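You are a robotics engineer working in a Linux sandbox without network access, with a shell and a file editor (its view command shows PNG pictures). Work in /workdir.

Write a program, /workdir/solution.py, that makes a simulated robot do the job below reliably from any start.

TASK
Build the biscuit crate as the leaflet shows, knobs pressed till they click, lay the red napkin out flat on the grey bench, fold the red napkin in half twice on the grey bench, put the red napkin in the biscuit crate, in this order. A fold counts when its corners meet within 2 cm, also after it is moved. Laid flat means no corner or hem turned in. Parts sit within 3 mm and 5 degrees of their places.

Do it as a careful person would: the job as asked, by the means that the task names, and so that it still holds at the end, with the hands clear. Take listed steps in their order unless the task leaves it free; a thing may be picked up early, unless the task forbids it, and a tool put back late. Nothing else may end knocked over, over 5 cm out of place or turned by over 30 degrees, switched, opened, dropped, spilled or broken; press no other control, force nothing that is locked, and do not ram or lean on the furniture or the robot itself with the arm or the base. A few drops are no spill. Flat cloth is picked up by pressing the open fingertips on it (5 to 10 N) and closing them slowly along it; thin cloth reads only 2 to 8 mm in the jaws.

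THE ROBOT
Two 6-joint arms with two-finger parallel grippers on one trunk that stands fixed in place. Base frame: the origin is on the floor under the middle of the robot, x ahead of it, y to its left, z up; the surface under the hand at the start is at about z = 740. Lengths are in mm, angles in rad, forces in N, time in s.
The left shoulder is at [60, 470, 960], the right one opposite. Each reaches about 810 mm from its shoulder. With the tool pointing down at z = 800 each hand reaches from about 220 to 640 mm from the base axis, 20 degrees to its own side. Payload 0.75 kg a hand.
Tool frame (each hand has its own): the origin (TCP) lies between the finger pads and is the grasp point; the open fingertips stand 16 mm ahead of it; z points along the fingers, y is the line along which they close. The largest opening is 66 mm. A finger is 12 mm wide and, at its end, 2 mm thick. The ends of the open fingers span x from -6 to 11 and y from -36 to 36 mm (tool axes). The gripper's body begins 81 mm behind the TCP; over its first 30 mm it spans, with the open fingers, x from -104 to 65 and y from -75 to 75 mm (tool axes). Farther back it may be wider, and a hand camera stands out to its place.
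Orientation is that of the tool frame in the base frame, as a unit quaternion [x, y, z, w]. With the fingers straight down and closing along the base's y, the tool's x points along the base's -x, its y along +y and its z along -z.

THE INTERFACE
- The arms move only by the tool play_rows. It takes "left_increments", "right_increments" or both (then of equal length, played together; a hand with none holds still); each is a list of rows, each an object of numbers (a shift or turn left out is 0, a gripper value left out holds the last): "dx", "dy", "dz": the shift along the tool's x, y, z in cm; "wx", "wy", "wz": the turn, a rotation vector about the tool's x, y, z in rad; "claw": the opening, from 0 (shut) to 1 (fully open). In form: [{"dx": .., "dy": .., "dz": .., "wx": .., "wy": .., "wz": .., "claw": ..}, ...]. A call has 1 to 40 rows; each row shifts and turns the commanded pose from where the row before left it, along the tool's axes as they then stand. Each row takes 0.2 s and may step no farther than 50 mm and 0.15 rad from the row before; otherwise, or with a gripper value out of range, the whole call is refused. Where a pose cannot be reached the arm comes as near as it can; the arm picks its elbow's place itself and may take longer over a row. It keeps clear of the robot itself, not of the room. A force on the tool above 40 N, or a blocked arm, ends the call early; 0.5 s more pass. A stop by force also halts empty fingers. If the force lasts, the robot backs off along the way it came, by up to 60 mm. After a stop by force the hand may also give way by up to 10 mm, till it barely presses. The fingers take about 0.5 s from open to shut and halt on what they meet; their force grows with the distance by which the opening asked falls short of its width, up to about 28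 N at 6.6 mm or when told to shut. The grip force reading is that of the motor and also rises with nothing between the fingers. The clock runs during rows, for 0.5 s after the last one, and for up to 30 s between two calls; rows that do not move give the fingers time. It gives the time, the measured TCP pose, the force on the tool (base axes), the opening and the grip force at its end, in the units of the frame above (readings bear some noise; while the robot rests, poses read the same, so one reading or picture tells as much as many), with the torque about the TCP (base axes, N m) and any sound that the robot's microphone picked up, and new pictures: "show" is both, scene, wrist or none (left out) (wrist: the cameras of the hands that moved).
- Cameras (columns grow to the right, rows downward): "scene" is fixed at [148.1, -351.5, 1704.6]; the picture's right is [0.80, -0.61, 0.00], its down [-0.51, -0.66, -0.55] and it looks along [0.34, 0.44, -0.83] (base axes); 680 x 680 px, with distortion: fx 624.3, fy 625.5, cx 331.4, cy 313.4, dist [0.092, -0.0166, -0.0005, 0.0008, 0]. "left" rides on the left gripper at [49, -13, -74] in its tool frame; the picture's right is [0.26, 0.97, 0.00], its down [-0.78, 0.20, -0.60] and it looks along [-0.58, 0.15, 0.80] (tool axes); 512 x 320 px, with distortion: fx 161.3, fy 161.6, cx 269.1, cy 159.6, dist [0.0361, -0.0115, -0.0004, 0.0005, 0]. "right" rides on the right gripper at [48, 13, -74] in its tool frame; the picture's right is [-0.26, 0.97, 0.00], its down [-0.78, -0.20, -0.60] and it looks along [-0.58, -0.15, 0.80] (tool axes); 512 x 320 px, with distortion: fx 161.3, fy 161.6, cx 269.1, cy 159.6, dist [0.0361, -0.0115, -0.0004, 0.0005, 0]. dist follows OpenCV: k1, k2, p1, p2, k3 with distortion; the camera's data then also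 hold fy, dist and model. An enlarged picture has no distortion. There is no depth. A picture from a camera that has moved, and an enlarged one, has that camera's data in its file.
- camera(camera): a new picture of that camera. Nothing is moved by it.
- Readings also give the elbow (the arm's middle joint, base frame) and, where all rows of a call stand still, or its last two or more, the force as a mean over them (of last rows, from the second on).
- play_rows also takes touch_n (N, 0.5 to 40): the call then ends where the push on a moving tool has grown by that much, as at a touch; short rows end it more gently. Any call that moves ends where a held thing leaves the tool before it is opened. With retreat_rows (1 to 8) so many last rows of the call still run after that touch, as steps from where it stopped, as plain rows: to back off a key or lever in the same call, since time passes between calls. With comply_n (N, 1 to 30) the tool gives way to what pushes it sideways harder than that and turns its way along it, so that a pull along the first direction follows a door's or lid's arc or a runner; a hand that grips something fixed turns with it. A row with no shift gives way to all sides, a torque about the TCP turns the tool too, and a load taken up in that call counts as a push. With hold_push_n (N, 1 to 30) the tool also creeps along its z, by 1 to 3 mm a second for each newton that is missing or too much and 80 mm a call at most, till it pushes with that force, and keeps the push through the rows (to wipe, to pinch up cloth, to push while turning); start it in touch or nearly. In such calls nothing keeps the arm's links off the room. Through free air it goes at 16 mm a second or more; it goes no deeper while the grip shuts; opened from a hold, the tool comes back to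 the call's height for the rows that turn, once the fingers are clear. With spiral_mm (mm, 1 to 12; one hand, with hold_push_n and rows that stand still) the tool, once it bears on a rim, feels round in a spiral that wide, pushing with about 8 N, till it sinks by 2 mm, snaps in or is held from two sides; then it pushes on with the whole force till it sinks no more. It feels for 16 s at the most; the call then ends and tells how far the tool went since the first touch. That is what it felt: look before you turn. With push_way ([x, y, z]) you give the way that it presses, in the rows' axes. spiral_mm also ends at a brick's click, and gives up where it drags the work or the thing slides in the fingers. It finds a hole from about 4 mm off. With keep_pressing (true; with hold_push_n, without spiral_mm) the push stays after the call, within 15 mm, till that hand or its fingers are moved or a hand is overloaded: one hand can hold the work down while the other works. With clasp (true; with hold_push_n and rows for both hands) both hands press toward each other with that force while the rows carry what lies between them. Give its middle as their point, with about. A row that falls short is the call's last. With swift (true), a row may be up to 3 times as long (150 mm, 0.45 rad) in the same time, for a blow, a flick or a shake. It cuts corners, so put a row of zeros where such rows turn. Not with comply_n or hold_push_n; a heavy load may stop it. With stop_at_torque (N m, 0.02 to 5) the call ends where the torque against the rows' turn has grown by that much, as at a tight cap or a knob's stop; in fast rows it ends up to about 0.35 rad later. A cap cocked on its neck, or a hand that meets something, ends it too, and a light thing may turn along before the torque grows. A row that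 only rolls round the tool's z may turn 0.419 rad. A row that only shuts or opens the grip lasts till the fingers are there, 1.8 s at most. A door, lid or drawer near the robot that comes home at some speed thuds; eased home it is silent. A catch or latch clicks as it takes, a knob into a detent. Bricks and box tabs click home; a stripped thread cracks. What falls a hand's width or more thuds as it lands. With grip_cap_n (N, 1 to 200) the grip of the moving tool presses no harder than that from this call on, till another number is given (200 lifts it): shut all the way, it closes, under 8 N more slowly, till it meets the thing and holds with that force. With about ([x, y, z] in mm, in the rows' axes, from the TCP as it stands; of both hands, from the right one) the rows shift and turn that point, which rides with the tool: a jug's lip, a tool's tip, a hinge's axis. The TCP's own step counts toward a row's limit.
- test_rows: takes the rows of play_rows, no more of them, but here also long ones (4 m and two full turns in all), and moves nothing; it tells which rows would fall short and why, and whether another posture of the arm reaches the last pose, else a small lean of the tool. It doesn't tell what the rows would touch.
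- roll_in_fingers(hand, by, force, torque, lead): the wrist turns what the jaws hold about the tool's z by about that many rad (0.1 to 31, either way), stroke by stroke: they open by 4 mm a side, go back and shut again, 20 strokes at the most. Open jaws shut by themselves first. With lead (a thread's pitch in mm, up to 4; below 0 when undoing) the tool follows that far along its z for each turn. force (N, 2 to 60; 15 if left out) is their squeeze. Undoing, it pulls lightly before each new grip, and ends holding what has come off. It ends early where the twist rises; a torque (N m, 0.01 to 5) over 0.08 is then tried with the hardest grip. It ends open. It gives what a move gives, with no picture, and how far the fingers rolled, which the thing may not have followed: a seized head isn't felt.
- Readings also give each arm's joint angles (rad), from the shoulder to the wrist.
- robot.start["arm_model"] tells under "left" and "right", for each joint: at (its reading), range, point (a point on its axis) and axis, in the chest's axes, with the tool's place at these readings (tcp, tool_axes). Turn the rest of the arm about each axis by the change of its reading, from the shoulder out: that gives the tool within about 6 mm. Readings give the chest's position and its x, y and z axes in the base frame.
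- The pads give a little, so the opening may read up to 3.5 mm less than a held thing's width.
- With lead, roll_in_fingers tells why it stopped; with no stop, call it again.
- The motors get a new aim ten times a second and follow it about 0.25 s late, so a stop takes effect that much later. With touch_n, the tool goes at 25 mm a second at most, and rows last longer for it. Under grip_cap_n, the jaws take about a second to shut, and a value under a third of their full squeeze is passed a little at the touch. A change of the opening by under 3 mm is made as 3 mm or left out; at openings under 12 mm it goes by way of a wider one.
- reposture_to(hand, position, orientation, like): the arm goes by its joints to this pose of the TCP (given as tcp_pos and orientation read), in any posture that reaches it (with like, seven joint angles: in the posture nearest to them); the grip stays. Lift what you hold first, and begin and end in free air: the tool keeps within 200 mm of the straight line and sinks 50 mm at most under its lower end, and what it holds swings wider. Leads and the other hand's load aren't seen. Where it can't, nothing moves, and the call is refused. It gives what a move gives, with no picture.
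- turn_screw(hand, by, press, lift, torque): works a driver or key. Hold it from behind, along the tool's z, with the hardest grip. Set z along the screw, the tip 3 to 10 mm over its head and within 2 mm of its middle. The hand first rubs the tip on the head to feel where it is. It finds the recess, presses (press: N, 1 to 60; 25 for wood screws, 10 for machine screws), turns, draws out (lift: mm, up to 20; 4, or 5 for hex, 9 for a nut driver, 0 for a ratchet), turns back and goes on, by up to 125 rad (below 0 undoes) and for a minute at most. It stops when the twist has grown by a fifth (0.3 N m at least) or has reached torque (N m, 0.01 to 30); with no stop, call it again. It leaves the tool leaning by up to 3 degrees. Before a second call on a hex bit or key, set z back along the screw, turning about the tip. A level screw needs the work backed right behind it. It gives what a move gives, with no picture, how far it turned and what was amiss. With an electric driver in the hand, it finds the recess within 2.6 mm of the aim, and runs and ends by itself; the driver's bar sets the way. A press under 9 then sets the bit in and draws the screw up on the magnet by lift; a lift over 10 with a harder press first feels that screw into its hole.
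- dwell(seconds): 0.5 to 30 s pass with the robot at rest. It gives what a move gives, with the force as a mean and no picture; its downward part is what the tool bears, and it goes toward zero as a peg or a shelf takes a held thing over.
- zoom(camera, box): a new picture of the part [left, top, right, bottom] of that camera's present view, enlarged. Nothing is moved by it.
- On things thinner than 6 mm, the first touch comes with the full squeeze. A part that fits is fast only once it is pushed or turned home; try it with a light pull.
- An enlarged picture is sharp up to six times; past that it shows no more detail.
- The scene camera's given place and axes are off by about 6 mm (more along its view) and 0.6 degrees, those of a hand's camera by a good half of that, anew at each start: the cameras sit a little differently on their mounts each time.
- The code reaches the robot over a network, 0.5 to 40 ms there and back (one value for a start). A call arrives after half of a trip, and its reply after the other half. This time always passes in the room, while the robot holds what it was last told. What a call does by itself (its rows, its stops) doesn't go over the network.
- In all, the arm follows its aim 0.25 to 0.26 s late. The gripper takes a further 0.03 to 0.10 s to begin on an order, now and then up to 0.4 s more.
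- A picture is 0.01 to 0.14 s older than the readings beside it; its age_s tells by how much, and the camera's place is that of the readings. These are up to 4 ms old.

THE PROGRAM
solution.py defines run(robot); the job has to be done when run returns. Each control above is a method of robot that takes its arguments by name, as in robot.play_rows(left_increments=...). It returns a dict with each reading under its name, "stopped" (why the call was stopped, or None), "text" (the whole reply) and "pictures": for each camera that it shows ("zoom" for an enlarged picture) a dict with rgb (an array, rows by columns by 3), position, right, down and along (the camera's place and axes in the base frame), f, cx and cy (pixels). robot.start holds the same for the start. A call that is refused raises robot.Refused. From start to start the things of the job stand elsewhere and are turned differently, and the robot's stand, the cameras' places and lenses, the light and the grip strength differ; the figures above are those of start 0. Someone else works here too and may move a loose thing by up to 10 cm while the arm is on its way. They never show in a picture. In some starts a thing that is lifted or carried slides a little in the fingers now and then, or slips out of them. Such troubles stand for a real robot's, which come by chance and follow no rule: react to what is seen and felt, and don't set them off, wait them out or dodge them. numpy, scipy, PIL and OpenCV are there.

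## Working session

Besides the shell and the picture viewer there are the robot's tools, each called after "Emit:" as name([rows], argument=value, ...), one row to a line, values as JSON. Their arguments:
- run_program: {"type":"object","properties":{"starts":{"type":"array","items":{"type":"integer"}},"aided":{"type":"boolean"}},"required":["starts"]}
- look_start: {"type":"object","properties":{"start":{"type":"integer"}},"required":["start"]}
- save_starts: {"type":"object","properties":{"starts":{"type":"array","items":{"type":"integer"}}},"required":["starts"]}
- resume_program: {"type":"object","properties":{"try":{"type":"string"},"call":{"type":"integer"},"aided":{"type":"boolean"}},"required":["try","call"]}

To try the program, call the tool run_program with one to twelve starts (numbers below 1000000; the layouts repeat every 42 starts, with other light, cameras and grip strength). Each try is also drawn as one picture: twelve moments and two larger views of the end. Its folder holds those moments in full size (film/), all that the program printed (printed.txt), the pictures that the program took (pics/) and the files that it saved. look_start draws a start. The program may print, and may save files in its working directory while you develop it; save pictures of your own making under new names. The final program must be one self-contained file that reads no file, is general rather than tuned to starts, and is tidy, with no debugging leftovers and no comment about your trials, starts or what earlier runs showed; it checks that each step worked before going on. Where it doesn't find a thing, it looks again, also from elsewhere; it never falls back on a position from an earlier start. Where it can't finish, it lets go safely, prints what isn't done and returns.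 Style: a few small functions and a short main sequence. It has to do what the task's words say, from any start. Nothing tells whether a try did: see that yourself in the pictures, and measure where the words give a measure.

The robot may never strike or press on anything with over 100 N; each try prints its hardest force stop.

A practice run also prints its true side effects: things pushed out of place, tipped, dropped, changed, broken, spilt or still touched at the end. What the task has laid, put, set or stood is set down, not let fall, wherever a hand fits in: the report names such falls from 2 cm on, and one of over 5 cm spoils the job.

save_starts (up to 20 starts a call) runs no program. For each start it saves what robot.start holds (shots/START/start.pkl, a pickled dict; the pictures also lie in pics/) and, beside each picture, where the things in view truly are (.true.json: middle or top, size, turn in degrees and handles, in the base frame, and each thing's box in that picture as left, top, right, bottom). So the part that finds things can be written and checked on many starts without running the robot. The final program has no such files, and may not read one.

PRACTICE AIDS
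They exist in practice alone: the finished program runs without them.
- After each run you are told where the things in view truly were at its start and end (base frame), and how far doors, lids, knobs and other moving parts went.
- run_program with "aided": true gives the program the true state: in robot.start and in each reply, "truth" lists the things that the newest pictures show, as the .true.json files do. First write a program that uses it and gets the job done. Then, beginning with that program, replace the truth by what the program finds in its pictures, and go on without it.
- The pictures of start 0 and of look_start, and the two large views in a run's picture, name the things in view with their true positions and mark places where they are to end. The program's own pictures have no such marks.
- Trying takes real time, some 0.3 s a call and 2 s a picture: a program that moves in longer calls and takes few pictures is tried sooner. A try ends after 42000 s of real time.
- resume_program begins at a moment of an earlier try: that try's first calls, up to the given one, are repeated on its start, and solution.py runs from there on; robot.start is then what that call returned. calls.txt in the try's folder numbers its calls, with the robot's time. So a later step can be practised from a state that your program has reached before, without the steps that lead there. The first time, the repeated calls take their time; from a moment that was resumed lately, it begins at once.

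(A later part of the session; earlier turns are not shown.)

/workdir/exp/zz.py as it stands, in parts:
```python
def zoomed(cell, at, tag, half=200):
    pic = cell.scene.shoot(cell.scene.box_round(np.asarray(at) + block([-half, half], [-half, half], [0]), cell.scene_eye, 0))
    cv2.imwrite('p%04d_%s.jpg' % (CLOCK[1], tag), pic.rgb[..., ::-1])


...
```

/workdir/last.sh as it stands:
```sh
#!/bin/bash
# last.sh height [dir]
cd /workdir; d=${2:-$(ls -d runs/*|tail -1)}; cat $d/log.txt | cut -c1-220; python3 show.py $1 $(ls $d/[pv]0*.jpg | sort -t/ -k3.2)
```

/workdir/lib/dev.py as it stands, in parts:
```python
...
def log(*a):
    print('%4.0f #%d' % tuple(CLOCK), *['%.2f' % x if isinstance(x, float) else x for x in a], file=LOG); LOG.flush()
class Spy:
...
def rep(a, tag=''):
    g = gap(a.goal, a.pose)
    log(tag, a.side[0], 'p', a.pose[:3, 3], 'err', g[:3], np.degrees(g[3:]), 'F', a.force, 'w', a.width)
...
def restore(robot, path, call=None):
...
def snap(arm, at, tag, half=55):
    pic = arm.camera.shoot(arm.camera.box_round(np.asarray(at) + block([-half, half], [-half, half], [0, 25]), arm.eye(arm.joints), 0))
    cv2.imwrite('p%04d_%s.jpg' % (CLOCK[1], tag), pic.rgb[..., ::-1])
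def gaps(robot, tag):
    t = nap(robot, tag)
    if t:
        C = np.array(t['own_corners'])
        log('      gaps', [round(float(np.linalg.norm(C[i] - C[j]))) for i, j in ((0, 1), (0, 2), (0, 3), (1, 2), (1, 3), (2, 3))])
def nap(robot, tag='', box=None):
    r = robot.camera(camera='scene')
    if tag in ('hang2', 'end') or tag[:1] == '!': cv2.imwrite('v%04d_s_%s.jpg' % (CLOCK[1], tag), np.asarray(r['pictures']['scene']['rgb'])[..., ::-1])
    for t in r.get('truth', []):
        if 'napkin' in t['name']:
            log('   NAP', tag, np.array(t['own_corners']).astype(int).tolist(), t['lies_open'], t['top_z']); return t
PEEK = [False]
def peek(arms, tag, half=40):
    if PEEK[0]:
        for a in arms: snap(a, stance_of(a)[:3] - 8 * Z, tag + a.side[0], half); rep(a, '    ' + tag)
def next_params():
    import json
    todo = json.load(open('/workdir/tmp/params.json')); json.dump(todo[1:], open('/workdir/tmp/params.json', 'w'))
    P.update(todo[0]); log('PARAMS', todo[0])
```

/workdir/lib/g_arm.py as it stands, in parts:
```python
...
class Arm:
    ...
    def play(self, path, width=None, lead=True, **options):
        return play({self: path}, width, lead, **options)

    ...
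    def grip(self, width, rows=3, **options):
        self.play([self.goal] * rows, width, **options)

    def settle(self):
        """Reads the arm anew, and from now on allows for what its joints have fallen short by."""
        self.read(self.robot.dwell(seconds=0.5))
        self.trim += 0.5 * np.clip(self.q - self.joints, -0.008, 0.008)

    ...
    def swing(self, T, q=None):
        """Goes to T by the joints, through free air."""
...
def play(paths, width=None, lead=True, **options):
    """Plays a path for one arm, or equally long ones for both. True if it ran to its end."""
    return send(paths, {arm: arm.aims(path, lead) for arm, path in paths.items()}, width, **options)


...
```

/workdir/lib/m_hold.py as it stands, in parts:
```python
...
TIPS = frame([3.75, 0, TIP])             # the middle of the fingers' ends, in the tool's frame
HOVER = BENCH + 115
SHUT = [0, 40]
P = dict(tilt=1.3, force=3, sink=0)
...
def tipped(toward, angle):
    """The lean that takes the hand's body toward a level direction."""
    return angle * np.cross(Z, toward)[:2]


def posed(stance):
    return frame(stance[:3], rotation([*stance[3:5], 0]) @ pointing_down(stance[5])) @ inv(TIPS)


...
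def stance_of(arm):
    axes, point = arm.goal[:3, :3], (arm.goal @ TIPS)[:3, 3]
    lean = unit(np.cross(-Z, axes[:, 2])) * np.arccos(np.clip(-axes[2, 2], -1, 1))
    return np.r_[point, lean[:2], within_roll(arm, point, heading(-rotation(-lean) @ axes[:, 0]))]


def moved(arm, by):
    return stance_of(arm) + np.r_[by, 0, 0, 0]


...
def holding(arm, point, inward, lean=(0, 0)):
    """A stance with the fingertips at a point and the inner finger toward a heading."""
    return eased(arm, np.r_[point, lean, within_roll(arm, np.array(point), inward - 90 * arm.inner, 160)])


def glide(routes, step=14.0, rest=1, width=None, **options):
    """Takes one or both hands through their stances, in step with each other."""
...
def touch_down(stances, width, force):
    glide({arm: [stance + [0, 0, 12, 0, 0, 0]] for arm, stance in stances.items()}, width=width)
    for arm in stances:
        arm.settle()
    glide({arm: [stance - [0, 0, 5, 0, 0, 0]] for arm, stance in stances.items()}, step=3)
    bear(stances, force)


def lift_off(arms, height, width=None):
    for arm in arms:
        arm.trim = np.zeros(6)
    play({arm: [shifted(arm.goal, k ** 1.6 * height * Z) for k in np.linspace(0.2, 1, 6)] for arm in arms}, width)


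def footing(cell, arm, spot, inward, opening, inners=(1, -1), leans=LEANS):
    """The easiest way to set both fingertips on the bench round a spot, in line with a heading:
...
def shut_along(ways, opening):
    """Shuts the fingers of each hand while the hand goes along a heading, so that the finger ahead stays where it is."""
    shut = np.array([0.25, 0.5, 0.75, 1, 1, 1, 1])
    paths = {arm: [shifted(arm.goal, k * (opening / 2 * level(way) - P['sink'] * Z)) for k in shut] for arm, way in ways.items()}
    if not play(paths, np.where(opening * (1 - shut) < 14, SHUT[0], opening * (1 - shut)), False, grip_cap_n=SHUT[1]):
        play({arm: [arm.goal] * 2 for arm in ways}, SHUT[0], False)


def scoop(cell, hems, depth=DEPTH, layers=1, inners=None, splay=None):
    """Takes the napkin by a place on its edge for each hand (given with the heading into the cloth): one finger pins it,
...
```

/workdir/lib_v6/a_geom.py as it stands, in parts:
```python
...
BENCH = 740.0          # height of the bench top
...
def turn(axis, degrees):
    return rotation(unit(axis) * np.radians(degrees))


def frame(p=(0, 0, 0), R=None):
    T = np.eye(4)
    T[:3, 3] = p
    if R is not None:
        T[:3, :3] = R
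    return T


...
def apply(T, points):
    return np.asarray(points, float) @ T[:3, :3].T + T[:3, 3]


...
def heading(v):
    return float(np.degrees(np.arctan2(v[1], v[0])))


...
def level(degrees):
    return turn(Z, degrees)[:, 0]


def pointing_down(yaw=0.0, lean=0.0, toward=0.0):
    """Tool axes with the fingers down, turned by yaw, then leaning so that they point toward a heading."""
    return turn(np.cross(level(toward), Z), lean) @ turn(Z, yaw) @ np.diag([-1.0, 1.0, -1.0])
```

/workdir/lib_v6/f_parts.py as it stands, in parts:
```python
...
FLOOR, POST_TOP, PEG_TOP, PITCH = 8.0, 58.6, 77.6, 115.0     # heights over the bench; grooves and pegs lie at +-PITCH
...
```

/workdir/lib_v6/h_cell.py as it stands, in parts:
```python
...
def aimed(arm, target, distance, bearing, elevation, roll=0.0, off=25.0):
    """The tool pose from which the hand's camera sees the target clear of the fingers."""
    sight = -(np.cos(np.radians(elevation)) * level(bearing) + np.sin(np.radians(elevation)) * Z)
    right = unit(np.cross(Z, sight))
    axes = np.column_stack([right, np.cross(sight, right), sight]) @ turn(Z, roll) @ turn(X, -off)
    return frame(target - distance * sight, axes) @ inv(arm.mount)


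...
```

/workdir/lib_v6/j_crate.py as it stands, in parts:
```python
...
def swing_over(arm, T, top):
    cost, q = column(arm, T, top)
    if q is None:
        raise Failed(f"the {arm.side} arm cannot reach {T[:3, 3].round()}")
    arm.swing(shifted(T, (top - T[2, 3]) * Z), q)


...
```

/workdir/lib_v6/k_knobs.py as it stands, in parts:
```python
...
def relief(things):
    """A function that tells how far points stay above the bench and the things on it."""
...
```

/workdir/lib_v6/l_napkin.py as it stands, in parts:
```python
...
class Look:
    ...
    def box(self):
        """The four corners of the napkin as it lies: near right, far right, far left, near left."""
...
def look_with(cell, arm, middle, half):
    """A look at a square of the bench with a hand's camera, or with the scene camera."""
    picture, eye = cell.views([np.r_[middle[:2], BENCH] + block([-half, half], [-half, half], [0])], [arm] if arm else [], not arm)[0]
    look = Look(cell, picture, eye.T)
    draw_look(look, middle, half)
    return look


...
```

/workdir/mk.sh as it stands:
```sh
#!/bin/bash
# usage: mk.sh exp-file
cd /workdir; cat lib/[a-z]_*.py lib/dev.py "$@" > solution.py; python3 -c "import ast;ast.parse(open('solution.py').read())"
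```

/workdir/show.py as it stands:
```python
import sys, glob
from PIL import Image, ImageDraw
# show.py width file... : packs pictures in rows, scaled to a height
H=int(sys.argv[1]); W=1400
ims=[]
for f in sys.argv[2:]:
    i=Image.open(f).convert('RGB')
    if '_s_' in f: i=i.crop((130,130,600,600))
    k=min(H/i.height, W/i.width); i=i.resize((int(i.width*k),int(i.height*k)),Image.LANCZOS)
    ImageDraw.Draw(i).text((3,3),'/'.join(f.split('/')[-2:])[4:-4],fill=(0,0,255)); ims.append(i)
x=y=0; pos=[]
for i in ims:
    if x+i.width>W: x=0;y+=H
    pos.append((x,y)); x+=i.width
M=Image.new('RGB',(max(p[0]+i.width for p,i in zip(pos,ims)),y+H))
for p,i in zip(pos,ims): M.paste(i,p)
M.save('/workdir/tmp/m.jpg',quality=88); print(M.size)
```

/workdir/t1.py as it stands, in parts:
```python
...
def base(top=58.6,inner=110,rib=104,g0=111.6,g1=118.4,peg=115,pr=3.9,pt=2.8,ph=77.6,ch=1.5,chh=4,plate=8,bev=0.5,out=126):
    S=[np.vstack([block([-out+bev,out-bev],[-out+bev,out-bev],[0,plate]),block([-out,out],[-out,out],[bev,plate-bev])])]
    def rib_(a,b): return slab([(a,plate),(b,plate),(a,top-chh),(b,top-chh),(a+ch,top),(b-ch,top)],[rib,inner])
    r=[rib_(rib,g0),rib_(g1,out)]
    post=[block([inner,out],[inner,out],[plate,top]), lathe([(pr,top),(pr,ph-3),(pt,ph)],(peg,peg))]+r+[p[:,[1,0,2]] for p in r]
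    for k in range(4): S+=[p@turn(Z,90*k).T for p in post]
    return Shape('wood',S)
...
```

View /workdir/tmp/m.jpg

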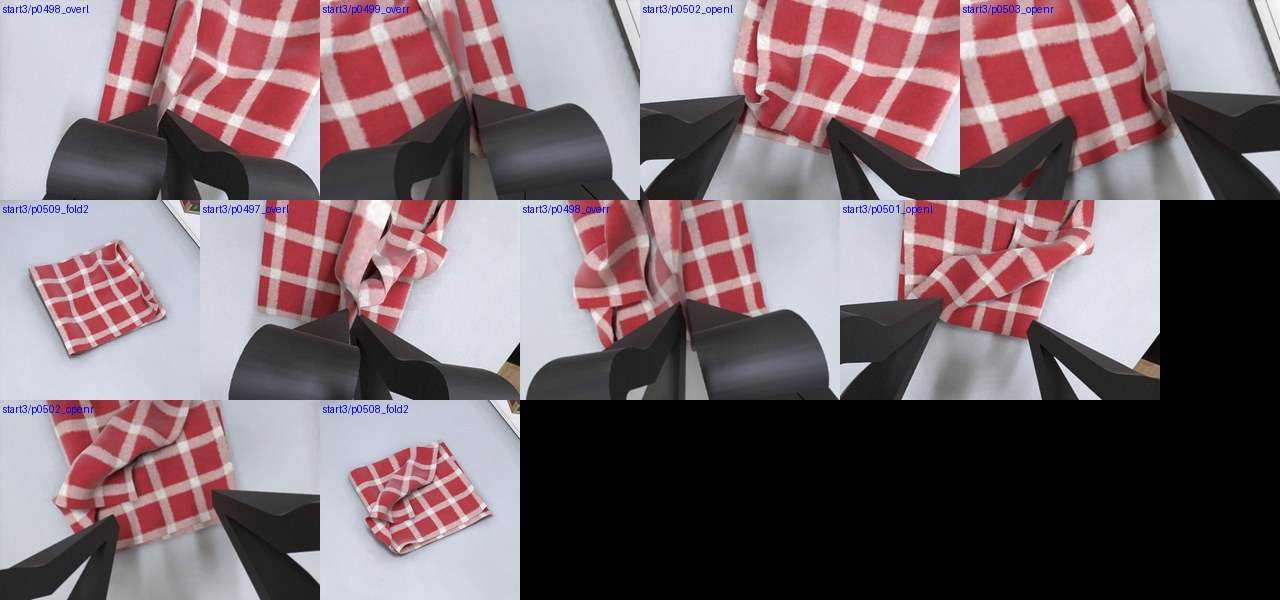

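```bash
cd /workdir && cat lib/f_parts.py | head -40; cat > exp/s5.py <<'E'


def run(robot):
    robot = Spy(robot)
    cell = restore(robot, '/workdir/runs/067_start3/fold2.pkl'); L, R = cell.arms
    cell.room_over = relief(cell.things); next_params()
    look = look_with(cell, None, np.array([500., 0]), 200)
    C = look.box(); log(C.ravel()); inward = heading(C[1] + C[2] - C[0] - C[3])
    PEEK[0] = True
    SHUT[:] = P['w'], 200
    scoop(cell, {R: ((C[0] + C[3]) / 2, inward)}, P['depth'], 4); gaps(robot, 'scooped')
    now = stance_of(R)[:3]
    glide({R: [holding(R, now + along * level(inward) + up * Z, inward) for along, up in ((15, 60), (50, 130), (50, 240))]}, 12); gaps(robot, 'hang'); rep(R)
    crate = cell.base.T @ frame(FLOOR * Z); inward = heading(crate[:, 0])
    at = lambda *stops: {R: [holding(R, apply(crate, [along, 0, up]), inward) for along, up in stops]}
    glide(at((75, 260)), 14, 3); gaps(robot, '!over')
    glide(at((85, 145), (80, 118), (45, 88), (0, 55), (P['depth'] - 82, 26)), 8, 2); gaps(robot, '!laid'); rep(R)
    R.grip(60); gaps(robot, 'open')
    glide({R: [moved(R, 150 * Z)]}); 
    R.swing(frame([400, -100, 1000], pointing_down())); gaps(robot, 'end'); zoomed(cell, crate[:3, 3], 'end', 150); log(crate[:3, 3])
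E
echo '[{"w":4,"tilt":0.7,"force":5,"depth":40}]' > tmp/params.json; ./mk.sh exp/zz.py exp/s5.py; grep CHECK runs/067*/log.txt
```

```text
# ---------------------------------------------------------------- the parts of the crate

FLOOR, POST_TOP, PEG_TOP, PITCH = 8.0, 58.6, 77.6, 115.0     # heights over the bench; grooves and pegs lie at +-PITCH


def base_shape():
    plate = np.vstack([block([-125.5, 125.5], [-125.5, 125.5], [0, FLOOR]), block([-126, 126], [-126, 126], [0.5, 7.5])])
    ribs = [slab([(a, FLOOR), (b, FLOOR), (a, POST_TOP - 4), (b, POST_TOP - 4), (a + 1.5, POST_TOP), (b - 1.5, POST_TOP)],
                 [104, 110]) for a, b in ((104, 111.6), (118.4, 126))]
    post = [block([110, 126], [110, 126], [FLOOR, POST_TOP]), *ribs, *(rib[:, [1, 0, 2]] for rib in ribs),
            lathe([(3.9, POST_TOP), (3.9, PEG_TOP - 3), (2.8, PEG_TOP)], (PITCH, PITCH))]
    return Shape("wood", [plate] + [solid @ turn(Z, 90 * k).T for k in range(4) for solid in post])


def side_shape(colour):
    arch = slab([(90 * np.cos(a), 50 + 22 * np.sin(a)) for a in np.linspace(0, np.pi, 25)], [-3, 3])
    return Shape(colour, [block([-109, 109], [-3, 3], [0, 50])] + [arch] * (colour == "cream"))


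def rail_shape():
    leg = [(46.8, 8), (37.3, 8), (37.3, 32)] + [(35.5 + 11.3 * np.cos(a), 30.7 + 11.3 * np.sin(a)) for a in np.linspace(0, np.pi / 2, 5)]
    solids = [block([-126, 126], [-11, 11], [0, 8]), block([-37.5, 37.5], [-6, 6], [32, 42])]
    return Shape("brown", solids + [slab([(s * x, z) for x, z in leg], [-6, 6]) for s in (1, -1)],
                 holes=[(np.array([s * PITCH, 0, 8]), 4.35) for s in (1, -1)])


BASE, RAIL = base_shape(), rail_shape()
RED, CREAM, GREEN = map(side_shape, ("red", "cream", "green"))
KNOB = Shape("red", [lathe([(8.8, 0), (8.8, 10.7)]), lathe([(8.8, 10.7), (11, 15.4), (11, 20), (7.8, 26), (3, 28)])])
BULB = np.array([0, 0, 17.7])            # the middle of a knob's head
RACK = Shape("grey", [block([-121, 121], [-68, 68], [0, 11.5])])
BOARD = Shape("grey", [block([-185, 135], [-75, 150], [-8, 0]), block([-100, 100], [75, 150], [0, 12])]
              + [lathe([(3, 0), (3, 8)], (-165, 37.5 + y), 8) for y in (-80, -27, 27, 80)], spacing=50)
 708 #509 CHECKPOINT fold2
```

Emit:
resume_program(try="067_start3", call=509, aided=true)

```text
start 3: the program ran to its end; ended at 750 s after 26 calls; force stops 0; side effects: none; picture: runs/069_start3/film.png
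truly, at the start (base frame, mm): crate base middle [493.0, 64.0, 779.0], turned -78.0 degrees; green fir side middle [475.0, 405.0, 773.0], turned 0.0 degrees; red star side middle [475.0, 370.0, 773.0], turned 0.0 degrees; cream arched side middle [475.0, 335.0, 784.0], turned 0.0 degrees; green fir side middle [475.0, 300.0, 773.0], turned 0.0 degrees; handle rail middle [475.0, 486.0, 781.0], turned 0.0 degrees; handle rail middle [475.0, 443.0, 781.0], turned 0.0 degrees; red corner knob middle [303.0, 489.0, 759.0], turned -78.0 degrees; red corner knob middle [277.0, 421.0, 752.0], turned 149.0 degrees; red corner knob middle [320.0, 347.0, 759.0], turned -102.0 degrees; red corner knob middle [268.0, 248.0, 750.0], turned -119.0 degrees; red napkin middle [428.0, -245.0, 756.0], its own corners [[388.0, -284.0, 741.0], [329.0, -239.0, 754.0], [415.0, -145.0, 741.0], [532.0, -329.0, 741.0]], 35% lying open; grey bench top [645.0, 30.0, 740.0], turned 90.0 degrees; biscuit crate top [493.0, 64.0, 749.0], turned -78.0 degrees; crate parts board middle [450.0, 390.0, 750.0], turned -90.0 degrees
truly, at the end (base frame, mm): crate base middle [366.0, -367.0, 779.0], turned -87.0 degrees; green fir side middle [475.0, 405.0, 773.0], turned 0.0 degrees; red star side middle [475.0, 370.0, 773.0], turned 0.0 degrees; cream arched side middle [475.0, 335.0, 784.0], turned 0.0 degrees; green fir side middle [475.0, 300.0, 773.0], turned 0.0 degrees; handle rail middle [475.0, 486.0, 781.0], turned 0.0 degrees; handle rail middle [475.0, 443.0, 781.0], turned 0.0 degrees; red corner knob middle [303.0, 489.0, 759.0], turned -78.0 degrees; red corner knob middle [277.0, 421.0, 752.0], turned 149.0 degrees; red corner knob middle [320.0, 347.0, 759.0], turned -102.0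 degrees; red corner knob middle [268.0, 248.0, 750.0], turned -119.0 degrees; red napkin middle [412.0, -357.0, 766.0], its own corners [[427.0, -419.0, 751.0], [447.0, -411.0, 751.0], [553.0, -306.0, 741.0], [371.0, -335.0, 751.0]], 26% lying open; grey bench top [645.0, 30.0, 740.0], turned 90.0 degrees; biscuit crate top [366.0, -367.0, 749.0], turned -87.0 degrees; crate parts board middle [450.0, 390.0, 750.0], turned -90.0 degrees
```

```bash
cd /workdir && ./last.sh 300
```

```text
   0 #509 PARAMS {'w': 4, 'tilt': 0.7, 'force': 5, 'depth': 40}
   0 #510 [452.4 -62.6 741.  617.1 -48.1 741.  607.5 116.9 741.  443.5 110.4 741. ]
   0 #510   plan right 2.35 [460.9  24.7 744.8   0.6   0.  -86.3] 1
 712 #513   edges (array([447.9,  23.9, 741. ]), 3.6823126083529076) [444.4  23.6 741. ]
 712 #513   plan right 2.24 [457.4  24.5 744.8   0.6   0.  -86.3] 1
 718 #518     press r p [460.5  15.4 755. ] err [ 2.9  2.6 -0.4] [ 0.6 -0.2 -0.5] F [3.9 4.4 8.7] w 55.60
 722 #520   SCOOPED 40 [12.2] [11.5]
 722 #521     up r p [485.   14.7 769.3] err [-0.6  0.2 -2. ] [-0.2 -0.   0.3] F [14.  12.4 -6.5] w 11.50
 722 #522    NAP scooped [[624, -37, 741], [616, -30, 763], [626, -40, 756], [629, -41, 742]] 0.24 771.00
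 722 #522       gaps [24, 15, 6, 16, 27, 14]
 728 #524    NAP hang [[514, 4, 826], [521, -8, 848], [548, 19, 745], [461, 82, 741]] 0.13 1009.00
 728 #524       gaps [26, 89, 127, 110, 152, 107]
 728 #524  r p [ 527.7   17.3 1005.2] err [-0.2 -0.4 -3.4] [-0.6  0.3  0. ] F [11.4 11.3  0.1] w 11.50
 734 #526    NAP !over [[438, -425, 861], [447, -425, 878], [497, -362, 741], [368, -347, 751]] 0.16 1033.00
 734 #526       gaps [19, 148, 152, 159, 169, 130]
 744 #529    NAP !laid [[425, -419, 751], [444, -411, 751], [553, -306, 741], [371, -335, 751]] 0.25 820.00
 744 #529       gaps [21, 171, 100, 152, 105, 185]
 744 #529  r p [ 326.  -373.4  792.3] err [ 0.7 -0.   2.3] [ 0.2 -0.6 -0.1] F [ 7.9  1.8 -3.7] w 11.50
 745 #531    NAP open [[427, -419, 751], [447, -411, 751], [553, -306, 741], [371, -335, 751]] 0.25 819.00
 745 #531       gaps [22, 170, 101, 150, 107, 185]
 750 #534    NAP end [[427, -419, 751], [447, -411, 751], [553, -306, 741], [371, -335, 751]] 0.26 819.00
 750 #534       gaps [22, 170, 101, 150, 107, 185]
 750 #535 [ 367.1 -367.4  748. ]
(1380, 900)
```

View /workdir/tmp/m.jpg

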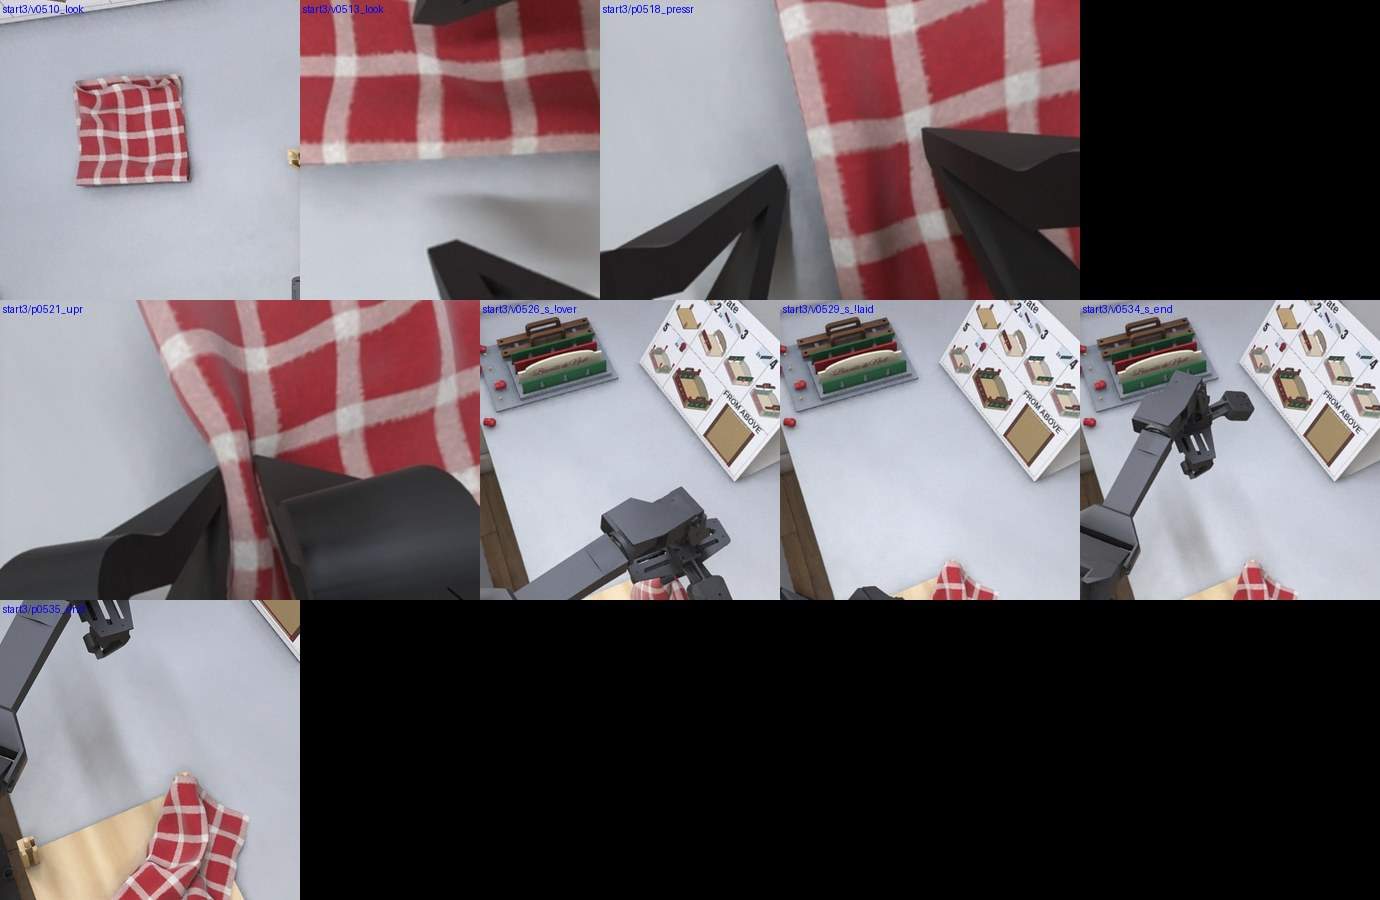

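```bash
cd /workdir && cat > exp/s5.py <<'E'


def run(robot):
    robot = Spy(robot)
    cell = restore(robot, '/workdir/runs/067_start3/fold2.pkl'); L, R = cell.arms
    cell.room_over = relief(cell.things); next_params()
    look = look_with(cell, None, np.array([500., 0]), 200)
    C = look.box(); log(C.ravel()); inward = heading(C[3] - C[1])
    SHUT[:] = P['w'], 200
    depth, opening = P['depth'], 66
    cost, stance, R.inner = footing(cell, R, C[1] + (depth - opening / 2) * level(inward), inward, opening, [1])
    stance = stance + np.r_[0, 0, 0, tipped(-level(inward), P['tilt'] / opening), 0]; log(cost, stance)
    swing_over(R, posed(stance), HOVER)
    touch_down({R: stance}, opening, P['force'])
    PEEK[0] = True; peek([R], 'press', 50)
    shut_along({R: inward}, opening); lift_off([R], 30, SHUT[0]); peek([R], 'up', 50); gaps(robot, 'scooped')
    now = stance_of(R)[:3]
    glide({R: [holding(R, now + along * level(inward) + up * Z, inward) for along, up in ((25, 60), (110, 180), (120, 290))]}, 12); gaps(robot, 'hang'); rep(R)
    crate = cell.base.T @ frame(FLOOR * Z, turn(Z, 135)); inward = heading(crate[:, 0])
    at = lambda *stops: {R: [holding(R, apply(crate, [along, 0, up]), inward) for along, up in stops]}
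    glide(at((70, 320)), 14, 3); gaps(robot, 'over')
    glide(at((95, 205), (95, 178), (55, 140), (0, 90), (-45, 50), (depth - 115, 26)), 8, 2); gaps(robot, 'laid'); rep(R)
    R.grip(60); gaps(robot, 'open')
    glide({R: [moved(R, 150 * Z)]}); 
    R.swing(aimed(R, crate[:3, 3], 300, 170, 70)); gaps(robot, 'in'); snap(R, crate[:3, 3], 'end', 150); log(crate[:3, 3])
E
echo '[{"w":0,"tilt":1,"force":6,"depth":54}]' > tmp/params.json; ./mk.sh exp/zz.py exp/s5.py
```

```text
(no output)
```

Emit:
resume_program(try="067_start3", call=509, aided=true)

```text
start 3: the program ran to its end; ended at 752 s after 24 calls; force stops 0; side effects: none; picture: runs/070_start3/film.png
truly, at the start (base frame, mm): crate base middle [493.0, 64.0, 779.0], turned -78.0 degrees; green fir side middle [475.0, 405.0, 773.0], turned 0.0 degrees; red star side middle [475.0, 370.0, 773.0], turned 0.0 degrees; cream arched side middle [475.0, 335.0, 784.0], turned 0.0 degrees; green fir side middle [475.0, 300.0, 773.0], turned 0.0 degrees; handle rail middle [475.0, 486.0, 781.0], turned 0.0 degrees; handle rail middle [475.0, 443.0, 781.0], turned 0.0 degrees; red corner knob middle [303.0, 489.0, 759.0], turned -78.0 degrees; red corner knob middle [277.0, 421.0, 752.0], turned 149.0 degrees; red corner knob middle [320.0, 347.0, 759.0], turned -102.0 degrees; red corner knob middle [268.0, 248.0, 750.0], turned -119.0 degrees; red napkin middle [428.0, -245.0, 756.0], its own corners [[388.0, -284.0, 741.0], [329.0, -239.0, 754.0], [415.0, -145.0, 741.0], [532.0, -329.0, 741.0]], 35% lying open; grey bench top [645.0, 30.0, 740.0], turned 90.0 degrees; biscuit crate top [493.0, 64.0, 749.0], turned -78.0 degrees; crate parts board middle [450.0, 390.0, 750.0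], turned -90.0 degrees
truly, at the end (base frame, mm): crate base middle [366.0, -367.0, 779.0], turned -87.0 degrees; green fir side middle [475.0, 405.0, 773.0], turned 0.0 degrees; red star side middle [475.0, 370.0, 773.0], turned 0.0 degrees; cream arched side middle [475.0, 335.0, 784.0], turned 0.0 degrees; green fir side middle [475.0, 300.0, 773.0], turned 0.0 degrees; handle rail middle [475.0, 486.0, 781.0], turned 0.0 degrees; handle rail middle [475.0, 443.0, 781.0], turned 0.0 degrees; red corner knob middle [303.0, 489.0, 759.0], turned -78.0 degrees; red corner knob middle [277.0, 421.0, 752.0], turned 149.0 degrees; red corner knob middle [320.0, 347.0, 759.0], turned -102.0 degrees; red corner knob middle [268.0, 248.0, 750.0], turned -119.0 degrees; red napkin middle [348.0, -383.0, 758.0], its own corners [[442.0, -393.0, 751.0], [444.0, -430.0, 757.0], [452.0, -433.0, 757.0], [437.0, -433.0, 751.0]], 24% lying open; grey bench top [645.0, 30.0, 740.0], turned 90.0 degrees; biscuit crate top [366.0, -367.0, 749.0], turned -87.0 degrees; crate parts board middle [450.0, 390.0, 750.0], turned -90.0 degrees
```

```bash
cd /workdir && ./last.sh 300
```

```text
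   0 #509 PARAMS {'w': 0, 'tilt': 1, 'force': 6, 'depth': 54}
   0 #510 [451.8 -62.7 741.  617.4 -48.5 741.  607.2 116.5 741.  443.2 110.4 741. ]
   0 #510 3.83 [601.9 -34.3 745.2   0.5  -0.4  47.6]
 717 #516     press r p [598.8 -38.  758.2] err [ 1.2  1.4 -0.9] [ 0.7  0.2 -0.8] F [ 6.8  3.  10.1] w 65.80
 721 #519     up r p [572.9 -17.5 785.7] err [-0.4 -0.4 -3.4] [-0.4  0.1 -0.2] F [14.9 10.9 -7.1] w 2.90
 721 #520    NAP scooped [[611, -37, 750], [575, -17, 807], [573, -20, 802], [579, -11, 769]] 0.24 807.00
 721 #520       gaps [70, 67, 45, 6, 39, 35]
 728 #522    NAP hang [[541, -26, 804], [483, 56, 1092], [481, 55, 1087], [491, 72, 1058]] 0.14 1092.00
 728 #522       gaps [305, 300, 277, 5, 38, 35]
 728 #522  r p [ 482.8   59.7 1072.1] err [ 0.6 -0.3 -4.2] [-0.5  0.7 -0.2] F [ 0.3 -0.3 -6.7] w 2.90
 735 #524    NAP over [[404, -359, 842], [328, -309, 1101], [325, -313, 1100], [315, -321, 1066]] 0.11 1101.00
 735 #524       gaps [275, 274, 244, 5, 39, 36]
 746 #527    NAP laid [[442, -393, 750], [426, -396, 807], [423, -401, 806], [414, -408, 772]] 0.22 807.00
 746 #527       gaps [59, 60, 39, 6, 39, 36]
 746 #527  r p [ 415.7 -405.1  790.2] err [0.8 0.4 0.2] [ 0.1 -0.1 -0.1] F [-8.1  0.   2.8] w 2.90
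 748 #529    NAP open [[442, -393, 751], [435, -428, 780], [436, -425, 782], [436, -431, 751]] 0.24 788.00
 748 #529       gaps [46, 45, 38, 4, 29, 32]
 752 #532    NAP in [[442, -393, 751], [444, -430, 757], [452, -433, 757], [437, -433, 751]] 0.24 788.00
 752 #532       gaps [38, 42, 40, 9, 10, 16]
 752 #533 [ 367.1 -367.4  748. ]
(1260, 600)
```

View /workdir/tmp/m.jpg

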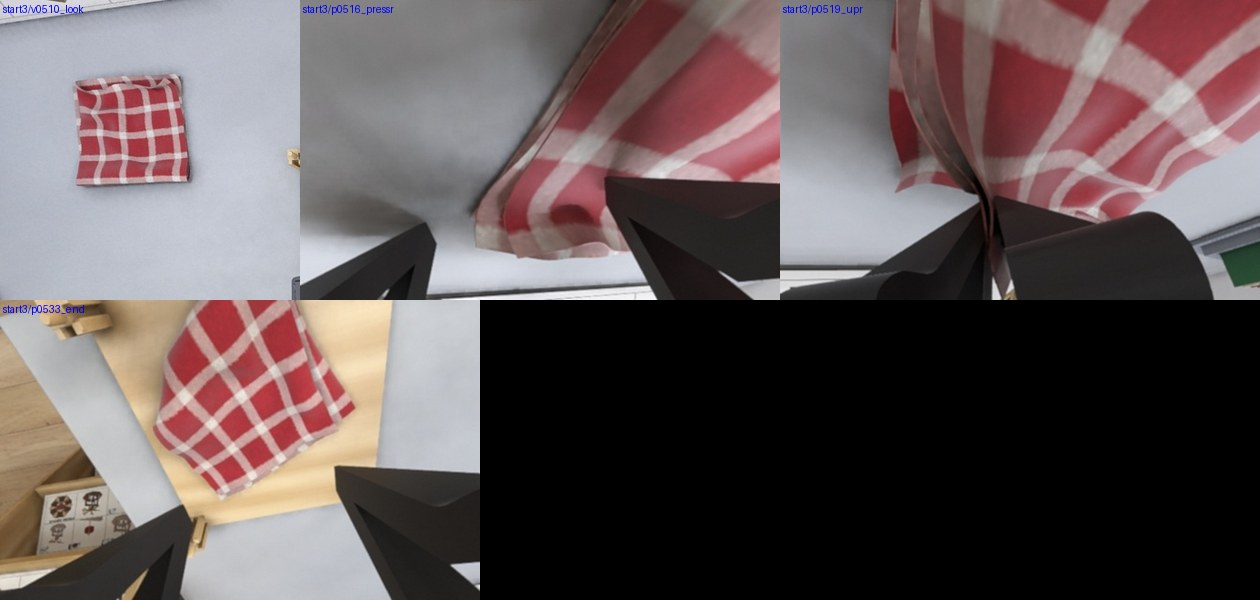

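```bash
cd /workdir && cat > exp/s6.py <<'E'


def run(robot):
    robot = Spy(robot)
    cell = restore(robot, '/workdir/runs/067_start3/fold2.pkl'); L, R = cell.arms
    for y in (-130, -85, -35, 10):
        stance = np.r_[480, y, BENCH + 3, 0.2, -0.2, 45]
        if y == -130: swing_over(R, posed(stance), HOVER)
        glide({R: [stance + [0, 0, 30, 0, 0, 0]]}, width=0)
        glide({R: [stance + [0, 0, 12, 0, 0, 0]]}); R.settle()
        out = []
        for dz in (4, 2, 0, -2, -4, -6, -8, -10, -13, -16):
            glide({R: [stance + [0, 0, dz, 0, 0, 0]]}, 3, 2)
            out.append((round((R.pose @ TIPS)[2, 3] - BENCH, 1), R.force[2]))
        log(y, np.array(out).T)
        glide({R: [stance + [0, 0, 30, 0, 0, 0]]})
E
./mk.sh exp/zz.py exp/s6.py
```

```text
(no output)
```

Emit:
resume_program(try="067_start3", call=509)

```text
start 3: the program ran to its end; ended at 779 s after 57 calls; force stops 2, the hardest at 40 N; side effects: none; picture: runs/071_start3/film.png
truly, at the start (base frame, mm): crate base middle [493.0, 64.0, 779.0], turned -78.0 degrees; green fir side middle [475.0, 405.0, 773.0], turned 0.0 degrees; red star side middle [475.0, 370.0, 773.0], turned 0.0 degrees; cream arched side middle [475.0, 335.0, 784.0], turned 0.0 degrees; green fir side middle [475.0, 300.0, 773.0], turned 0.0 degrees; handle rail middle [475.0, 486.0, 781.0], turned 0.0 degrees; handle rail middle [475.0, 443.0, 781.0], turned 0.0 degrees; red corner knob middle [303.0, 489.0, 759.0], turned -78.0 degrees; red corner knob middle [277.0, 421.0, 752.0], turned 149.0 degrees; red corner knob middle [320.0, 347.0, 759.0], turned -102.0 degrees; red corner knob middle [268.0, 248.0, 750.0], turned -119.0 degrees; red napkin middle [428.0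, -245.0, 756.0], its own corners [[388.0, -284.0, 741.0], [329.0, -239.0, 754.0], [415.0, -145.0, 741.0], [532.0, -329.0, 741.0]], 35% lying open; grey bench top [645.0, 30.0, 740.0], turned 90.0 degrees; biscuit crate top [493.0, 64.0, 749.0], turned -78.0 degrees; crate parts board middle [450.0, 390.0, 750.0], turned -90.0 degrees
truly, at the end (base frame, mm): crate base middle [366.0, -367.0, 779.0], turned -87.0 degrees; green fir side middle [475.0, 405.0, 773.0], turned 0.0 degrees; red star side middle [475.0, 370.0, 773.0], turned 0.0 degrees; cream arched side middle [475.0, 335.0, 784.0], turned 0.0 degrees; green fir side middle [475.0, 300.0, 773.0], turned 0.0 degrees; handle rail middle [475.0, 486.0, 781.0], turned 0.0 degrees; handle rail middle [475.0, 443.0, 781.0], turned 0.0 degrees; red corner knob middle [303.0, 489.0, 759.0], turned -78.0 degrees; red corner knob middle [277.0, 421.0, 752.0], turned 149.0 degrees; red corner knob middle [320.0, 347.0, 759.0], turned -102.0 degrees; red corner knob middle [268.0, 248.0, 750.0], turned -119.0 degrees; red napkin middle [528.0, 25.0, 744.0], its own corners [[610.0, -41.0, 741.0], [603.0, -35.0, 763.0], [612.0, -46.0, 755.0], [614.0, -45.0, 741.0]], 25% lying open; grey bench top [645.0, 30.0, 740.0], turned 90.0 degrees; biscuit crate leaflet middle [806.0, 117.0, 873.0], turned -82.0 degrees; crate parts board middle [450.0, 390.0, 750.0], turned -90.0 degrees
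```

```bash
cd /workdir && cat $(ls -d runs/*|tail -1)/log.txt
```

```text
 726 #523    STOP play_rows stopped in row 4 (right hand): the force on the tool passed its limit at 40 N (the readings are from after the stop); the commanded pose is now the me
 726 #523 -130 [[ 6.2  4.6  0.7  0.6  0.3  0.2  0.2  0.1 -0.1  0.1]
 [ 2.5  3.5  3.4  3.1  8.4 11.6 15.9 19.8 23.8  0.7]]
 743 #537    STOP play_rows stopped in row 4 (right hand): the force on the tool passed its limit at 40 N (the readings are from after the stop); the commanded pose is now the me
 743 #537 -85 [[ 3.   1.3  0.4  0.3  0.3  0.2  0.2  0.1  0.1  0.3]
 [ 3.6  3.9  6.   9.3 12.2 14.7 17.8 20.3 23.7  2.4]]
 760 #551 -35 [[ 6.5  3.8  3.6  3.5  3.4  3.2  3.3  3.2  2.9  2.9]
 [ 3.6  4.5  4.5  6.7  8.5 10.  10.  11.4 13.3 16.5]]
 777 #565 10 [[ 5.4  3.9  2.8  2.6  2.8  2.5  2.8  2.3  2.6  2.5]
 [ 2.6  2.   3.7  5.3  7.4  8.6  9.1  8.8 11.3 15.6]]
```

```bash
cd /workdir && cat > exp/s7.py <<'E'


def scoop2(cell, arm, edge, inward, first, last, force, width, lead=6):
    cost, stance, arm.inner = footing(cell, arm, edge + 26 * level(inward), inward, 66, [1])
    tilt = lambda d: np.r_[0, 0, 0, tipped(-level(inward), d / 66), 0]
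    swing_over(arm, posed(stance), HOVER) if np.linalg.norm(stance_of(arm)[:3] - stance[:3]) > 150 else None
    touch_down({arm: stance + tilt(first)}, 66, force)
    now = stance_of(arm) - tilt(first)
    openings = [62, 57, 52, 48, 44, 38, 30, 22, 14, width, width, width]
    along = [2, 4, lead, lead + 3, lead + 6, lead + 10, lead + 14, lead + 18, lead + 24, lead + 24, 24, 24]
    tilts = [first, first, (2 * first + last) / 3, (first + 2 * last) / 3] + [last] * 8
    path = [posed(now + tilt(d) + np.r_[a * level(inward), 0, 0, 0]) for a, d in zip(along, tilts)]
    arm.play(path, openings, False)
    rep(arm, 'shut')
    lift_off([arm], 25, width)


def run(robot):
    robot = Spy(robot)
    next_params()
    cell = restore(robot, P['from']); L, R = cell.arms
    cell.room_over = relief(cell.things)
    for first, last in P['tilts']:
        C = np.array(nap(robot)['own_corners'])
        inward = P['inward']
        edge = C[P['corner']] + P['inset'] * level(inward + 90)
        scoop2(cell, R, edge, inward, first, last, P['force'], P['w'])
        log('TRIAL', first, last, R.width, np.array(nap(robot)['own_corners'])[:, 2] - BENCH); snap(R, stance_of(R)[:3] - 10 * Z, 'up', 45)
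        glide({R: [moved(R, -8 * Z - 8 * level(inward))]}); R.grip(66); glide({R: [moved(R, 40 * Z)]})
E
cat > tmp/params.json <<'E'
[{"from":"/workdir/runs/067_start3/fold2.pkl","inward":135,"corner":0,"inset":0,"w":3,"force":4,"tilts":[[5.5,2.5],[6.5,3.5],[4.5,1.5],[5.5,2.5],[7,1]]}]
E
./mk.sh exp/zz.py exp/s7.py
```

```text
(no output)
```

Emit:
resume_program(try="067_start3", call=509, aided=true)

```text
start 3: the program ran to its end; ended at 785 s after 61 calls; force stops 0; side effects: none; picture: runs/072_start3/film.png
truly, at the start (base frame, mm): crate base middle [493.0, 64.0, 779.0], turned -78.0 degrees; green fir side middle [475.0, 405.0, 773.0], turned 0.0 degrees; red star side middle [475.0, 370.0, 773.0], turned 0.0 degrees; cream arched side middle [475.0, 335.0, 784.0], turned 0.0 degrees; green fir side middle [475.0, 300.0, 773.0], turned 0.0 degrees; handle rail middle [475.0, 486.0, 781.0], turned 0.0 degrees; handle rail middle [475.0, 443.0, 781.0], turned 0.0 degrees; red corner knob middle [303.0, 489.0, 759.0], turned -78.0 degrees; red corner knob middle [277.0, 421.0, 752.0], turned 149.0 degrees; red corner knob middle [320.0, 347.0, 759.0], turned -102.0 degrees; red corner knob middle [268.0, 248.0, 750.0], turned -119.0 degrees; red napkin middle [428.0, -245.0, 756.0], its own corners [[388.0, -284.0, 741.0], [329.0, -239.0, 754.0], [415.0, -145.0, 741.0], [532.0, -329.0, 741.0]], 35% lying open; grey bench top [645.0, 30.0, 740.0], turned 90.0 degrees; biscuit crate top [493.0, 64.0, 749.0], turned -78.0 degrees; crate parts board middle [450.0, 390.0, 750.0], turned -90.0 degrees
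truly, at the end (base frame, mm): crate base middle [366.0, -367.0, 779.0], turned -87.0 degrees; green fir side middle [475.0, 405.0, 773.0], turned 0.0 degrees; red star side middle [475.0, 370.0, 773.0], turned 0.0 degrees; cream arched side middle [475.0, 335.0, 784.0], turned 0.0 degrees; green fir side middle [475.0, 300.0, 773.0], turned 0.0 degrees; handle rail middle [475.0, 486.0, 781.0], turned 0.0 degrees; handle rail middle [475.0, 443.0, 781.0], turned 0.0 degrees; red corner knob middle [303.0, 489.0, 759.0], turned -78.0 degrees; red corner knob middle [277.0, 421.0, 752.0], turned 149.0 degrees; red corner knob middle [320.0, 347.0, 759.0], turned -102.0 degrees; red corner knob middle [268.0, 248.0, 750.0], turned -119.0 degrees; red napkin middle [510.0, 25.0, 745.0], its own corners [[588.0, -8.0, 741.0], [532.0, 5.0, 747.0], [590.0, 13.0, 743.0], [565.0, -6.0, 741.0]], 26% lying open; grey bench top [645.0, 30.0, 740.0], turned 90.0 degrees; biscuit crate leaflet middle [806.0, 117.0, 873.0], turned -82.0 degrees; crate parts board middle [450.0, 390.0, 750.0], turned -90.0 degrees
```

```bash
cd /workdir && ./last.sh 280
```

```text
   0 #0 PARAMS {'from': '/workdir/runs/067_start3/fold2.pkl', 'inward': 135, 'corner': 0, 'inset': 0, 'w': 3, 'force': 4, 'tilts': [[5.5, 2.5], [6.5, 3.5], [4.5, 1.5], [5.5, 2.5], [7, 1]]}
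   0 #510    NAP  [[609, -42, 741], [603, -34, 763], [612, -46, 755], [613, -46, 741]] 0.25 765.00
 720 #516 shut r p [574.8 -14.4 759.4] err [ 5.3 -2.7 -0.4] [ 0.3 -0.6 -0.5] F [3.2 1.1 7.3] w 3.80
 722 #518    NAP  [[573, -8, 768], [573, 8, 801], [576, -6, 765], [570, -11, 769]] 0.23 801.00
 722 #518 TRIAL 5.50 2.50 3.60 [28. 61. 25. 29.]
 726 #523    NAP  [[604, -35, 741], [606, -30, 766], [615, -41, 752], [603, -38, 741]] 0.26 767.00
 736 #528    STOP play_rows stopped in row 12 (right hand): the held thing left the tool; the commanded pose is now the measured one
 736 #528 shut r p [570.2  -7.8 759.5] err [0. 0. 0.] [0. 0. 0.] F [-5.6 -4.3  2.8] w 2.90
 737 #530    NAP  [[591, -25, 741], [570, -14, 808], [577, -1, 761], [568, -9, 761]] 0.24 808.00
 737 #530 TRIAL 6.50 3.50 2.70 [ 1. 68. 21. 21.]
 741 #535    NAP  [[600, -32, 741], [584, -23, 793], [603, -13, 746], [577, -19, 741]] 0.25 793.00
 750 #540 shut r p [566.6  -4.8 759.2] err [ 6.3 -3.3 -0.4] [ 0.3 -0.5 -0.7] F [-1.5 -3.   9.4] w 4.20
 752 #542    NAP  [[561, -2, 761], [563, 12, 821], [578, 14, 765], [558, -3, 762]] 0.23 821.00
 752 #542 TRIAL 4.50 1.50 3.60 [21. 81. 25. 22.]
 756 #547    NAP  [[579, -28, 741], [534, 19, 753], [613, -31, 741], [570, -13, 748]] 0.27 766.00
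 765 #552 shut r p [546.3  -1.4 759.6] err [ 6.8 -3.7 -1.7] [ 0.1 -0.3 -0.5] F [8.9 4.3 8.8] w 5.00
 766 #554    NAP  [[588, -11, 741], [532, 10, 759], [573, 16, 753], [547, 12, 762]] 0.24 788.00
 766 #554 TRIAL 5.50 2.50 4.50 [ 1. 19. 13. 22.]
 770 #559    NAP  [[595, -13, 741], [531, 8, 745], [602, -6, 741], [557, 4, 741]] 0.26 764.00
 780 #564 shut r p [560.2  14.6 759.5] err [ 5.  -2.9 -1.2] [ 0.4 -0.3 -0.2] F [15.3 10.8  7.4] w 4.30
 782 #566    NAP  [[587, -6, 741], [526, 8, 763], [564, 24, 765], [551, 7, 754]] 0.24 799.00
 782 #566 TRIAL 7 1 4.30 [ 1. 23. 25. 14.]
(1344, 560)
```

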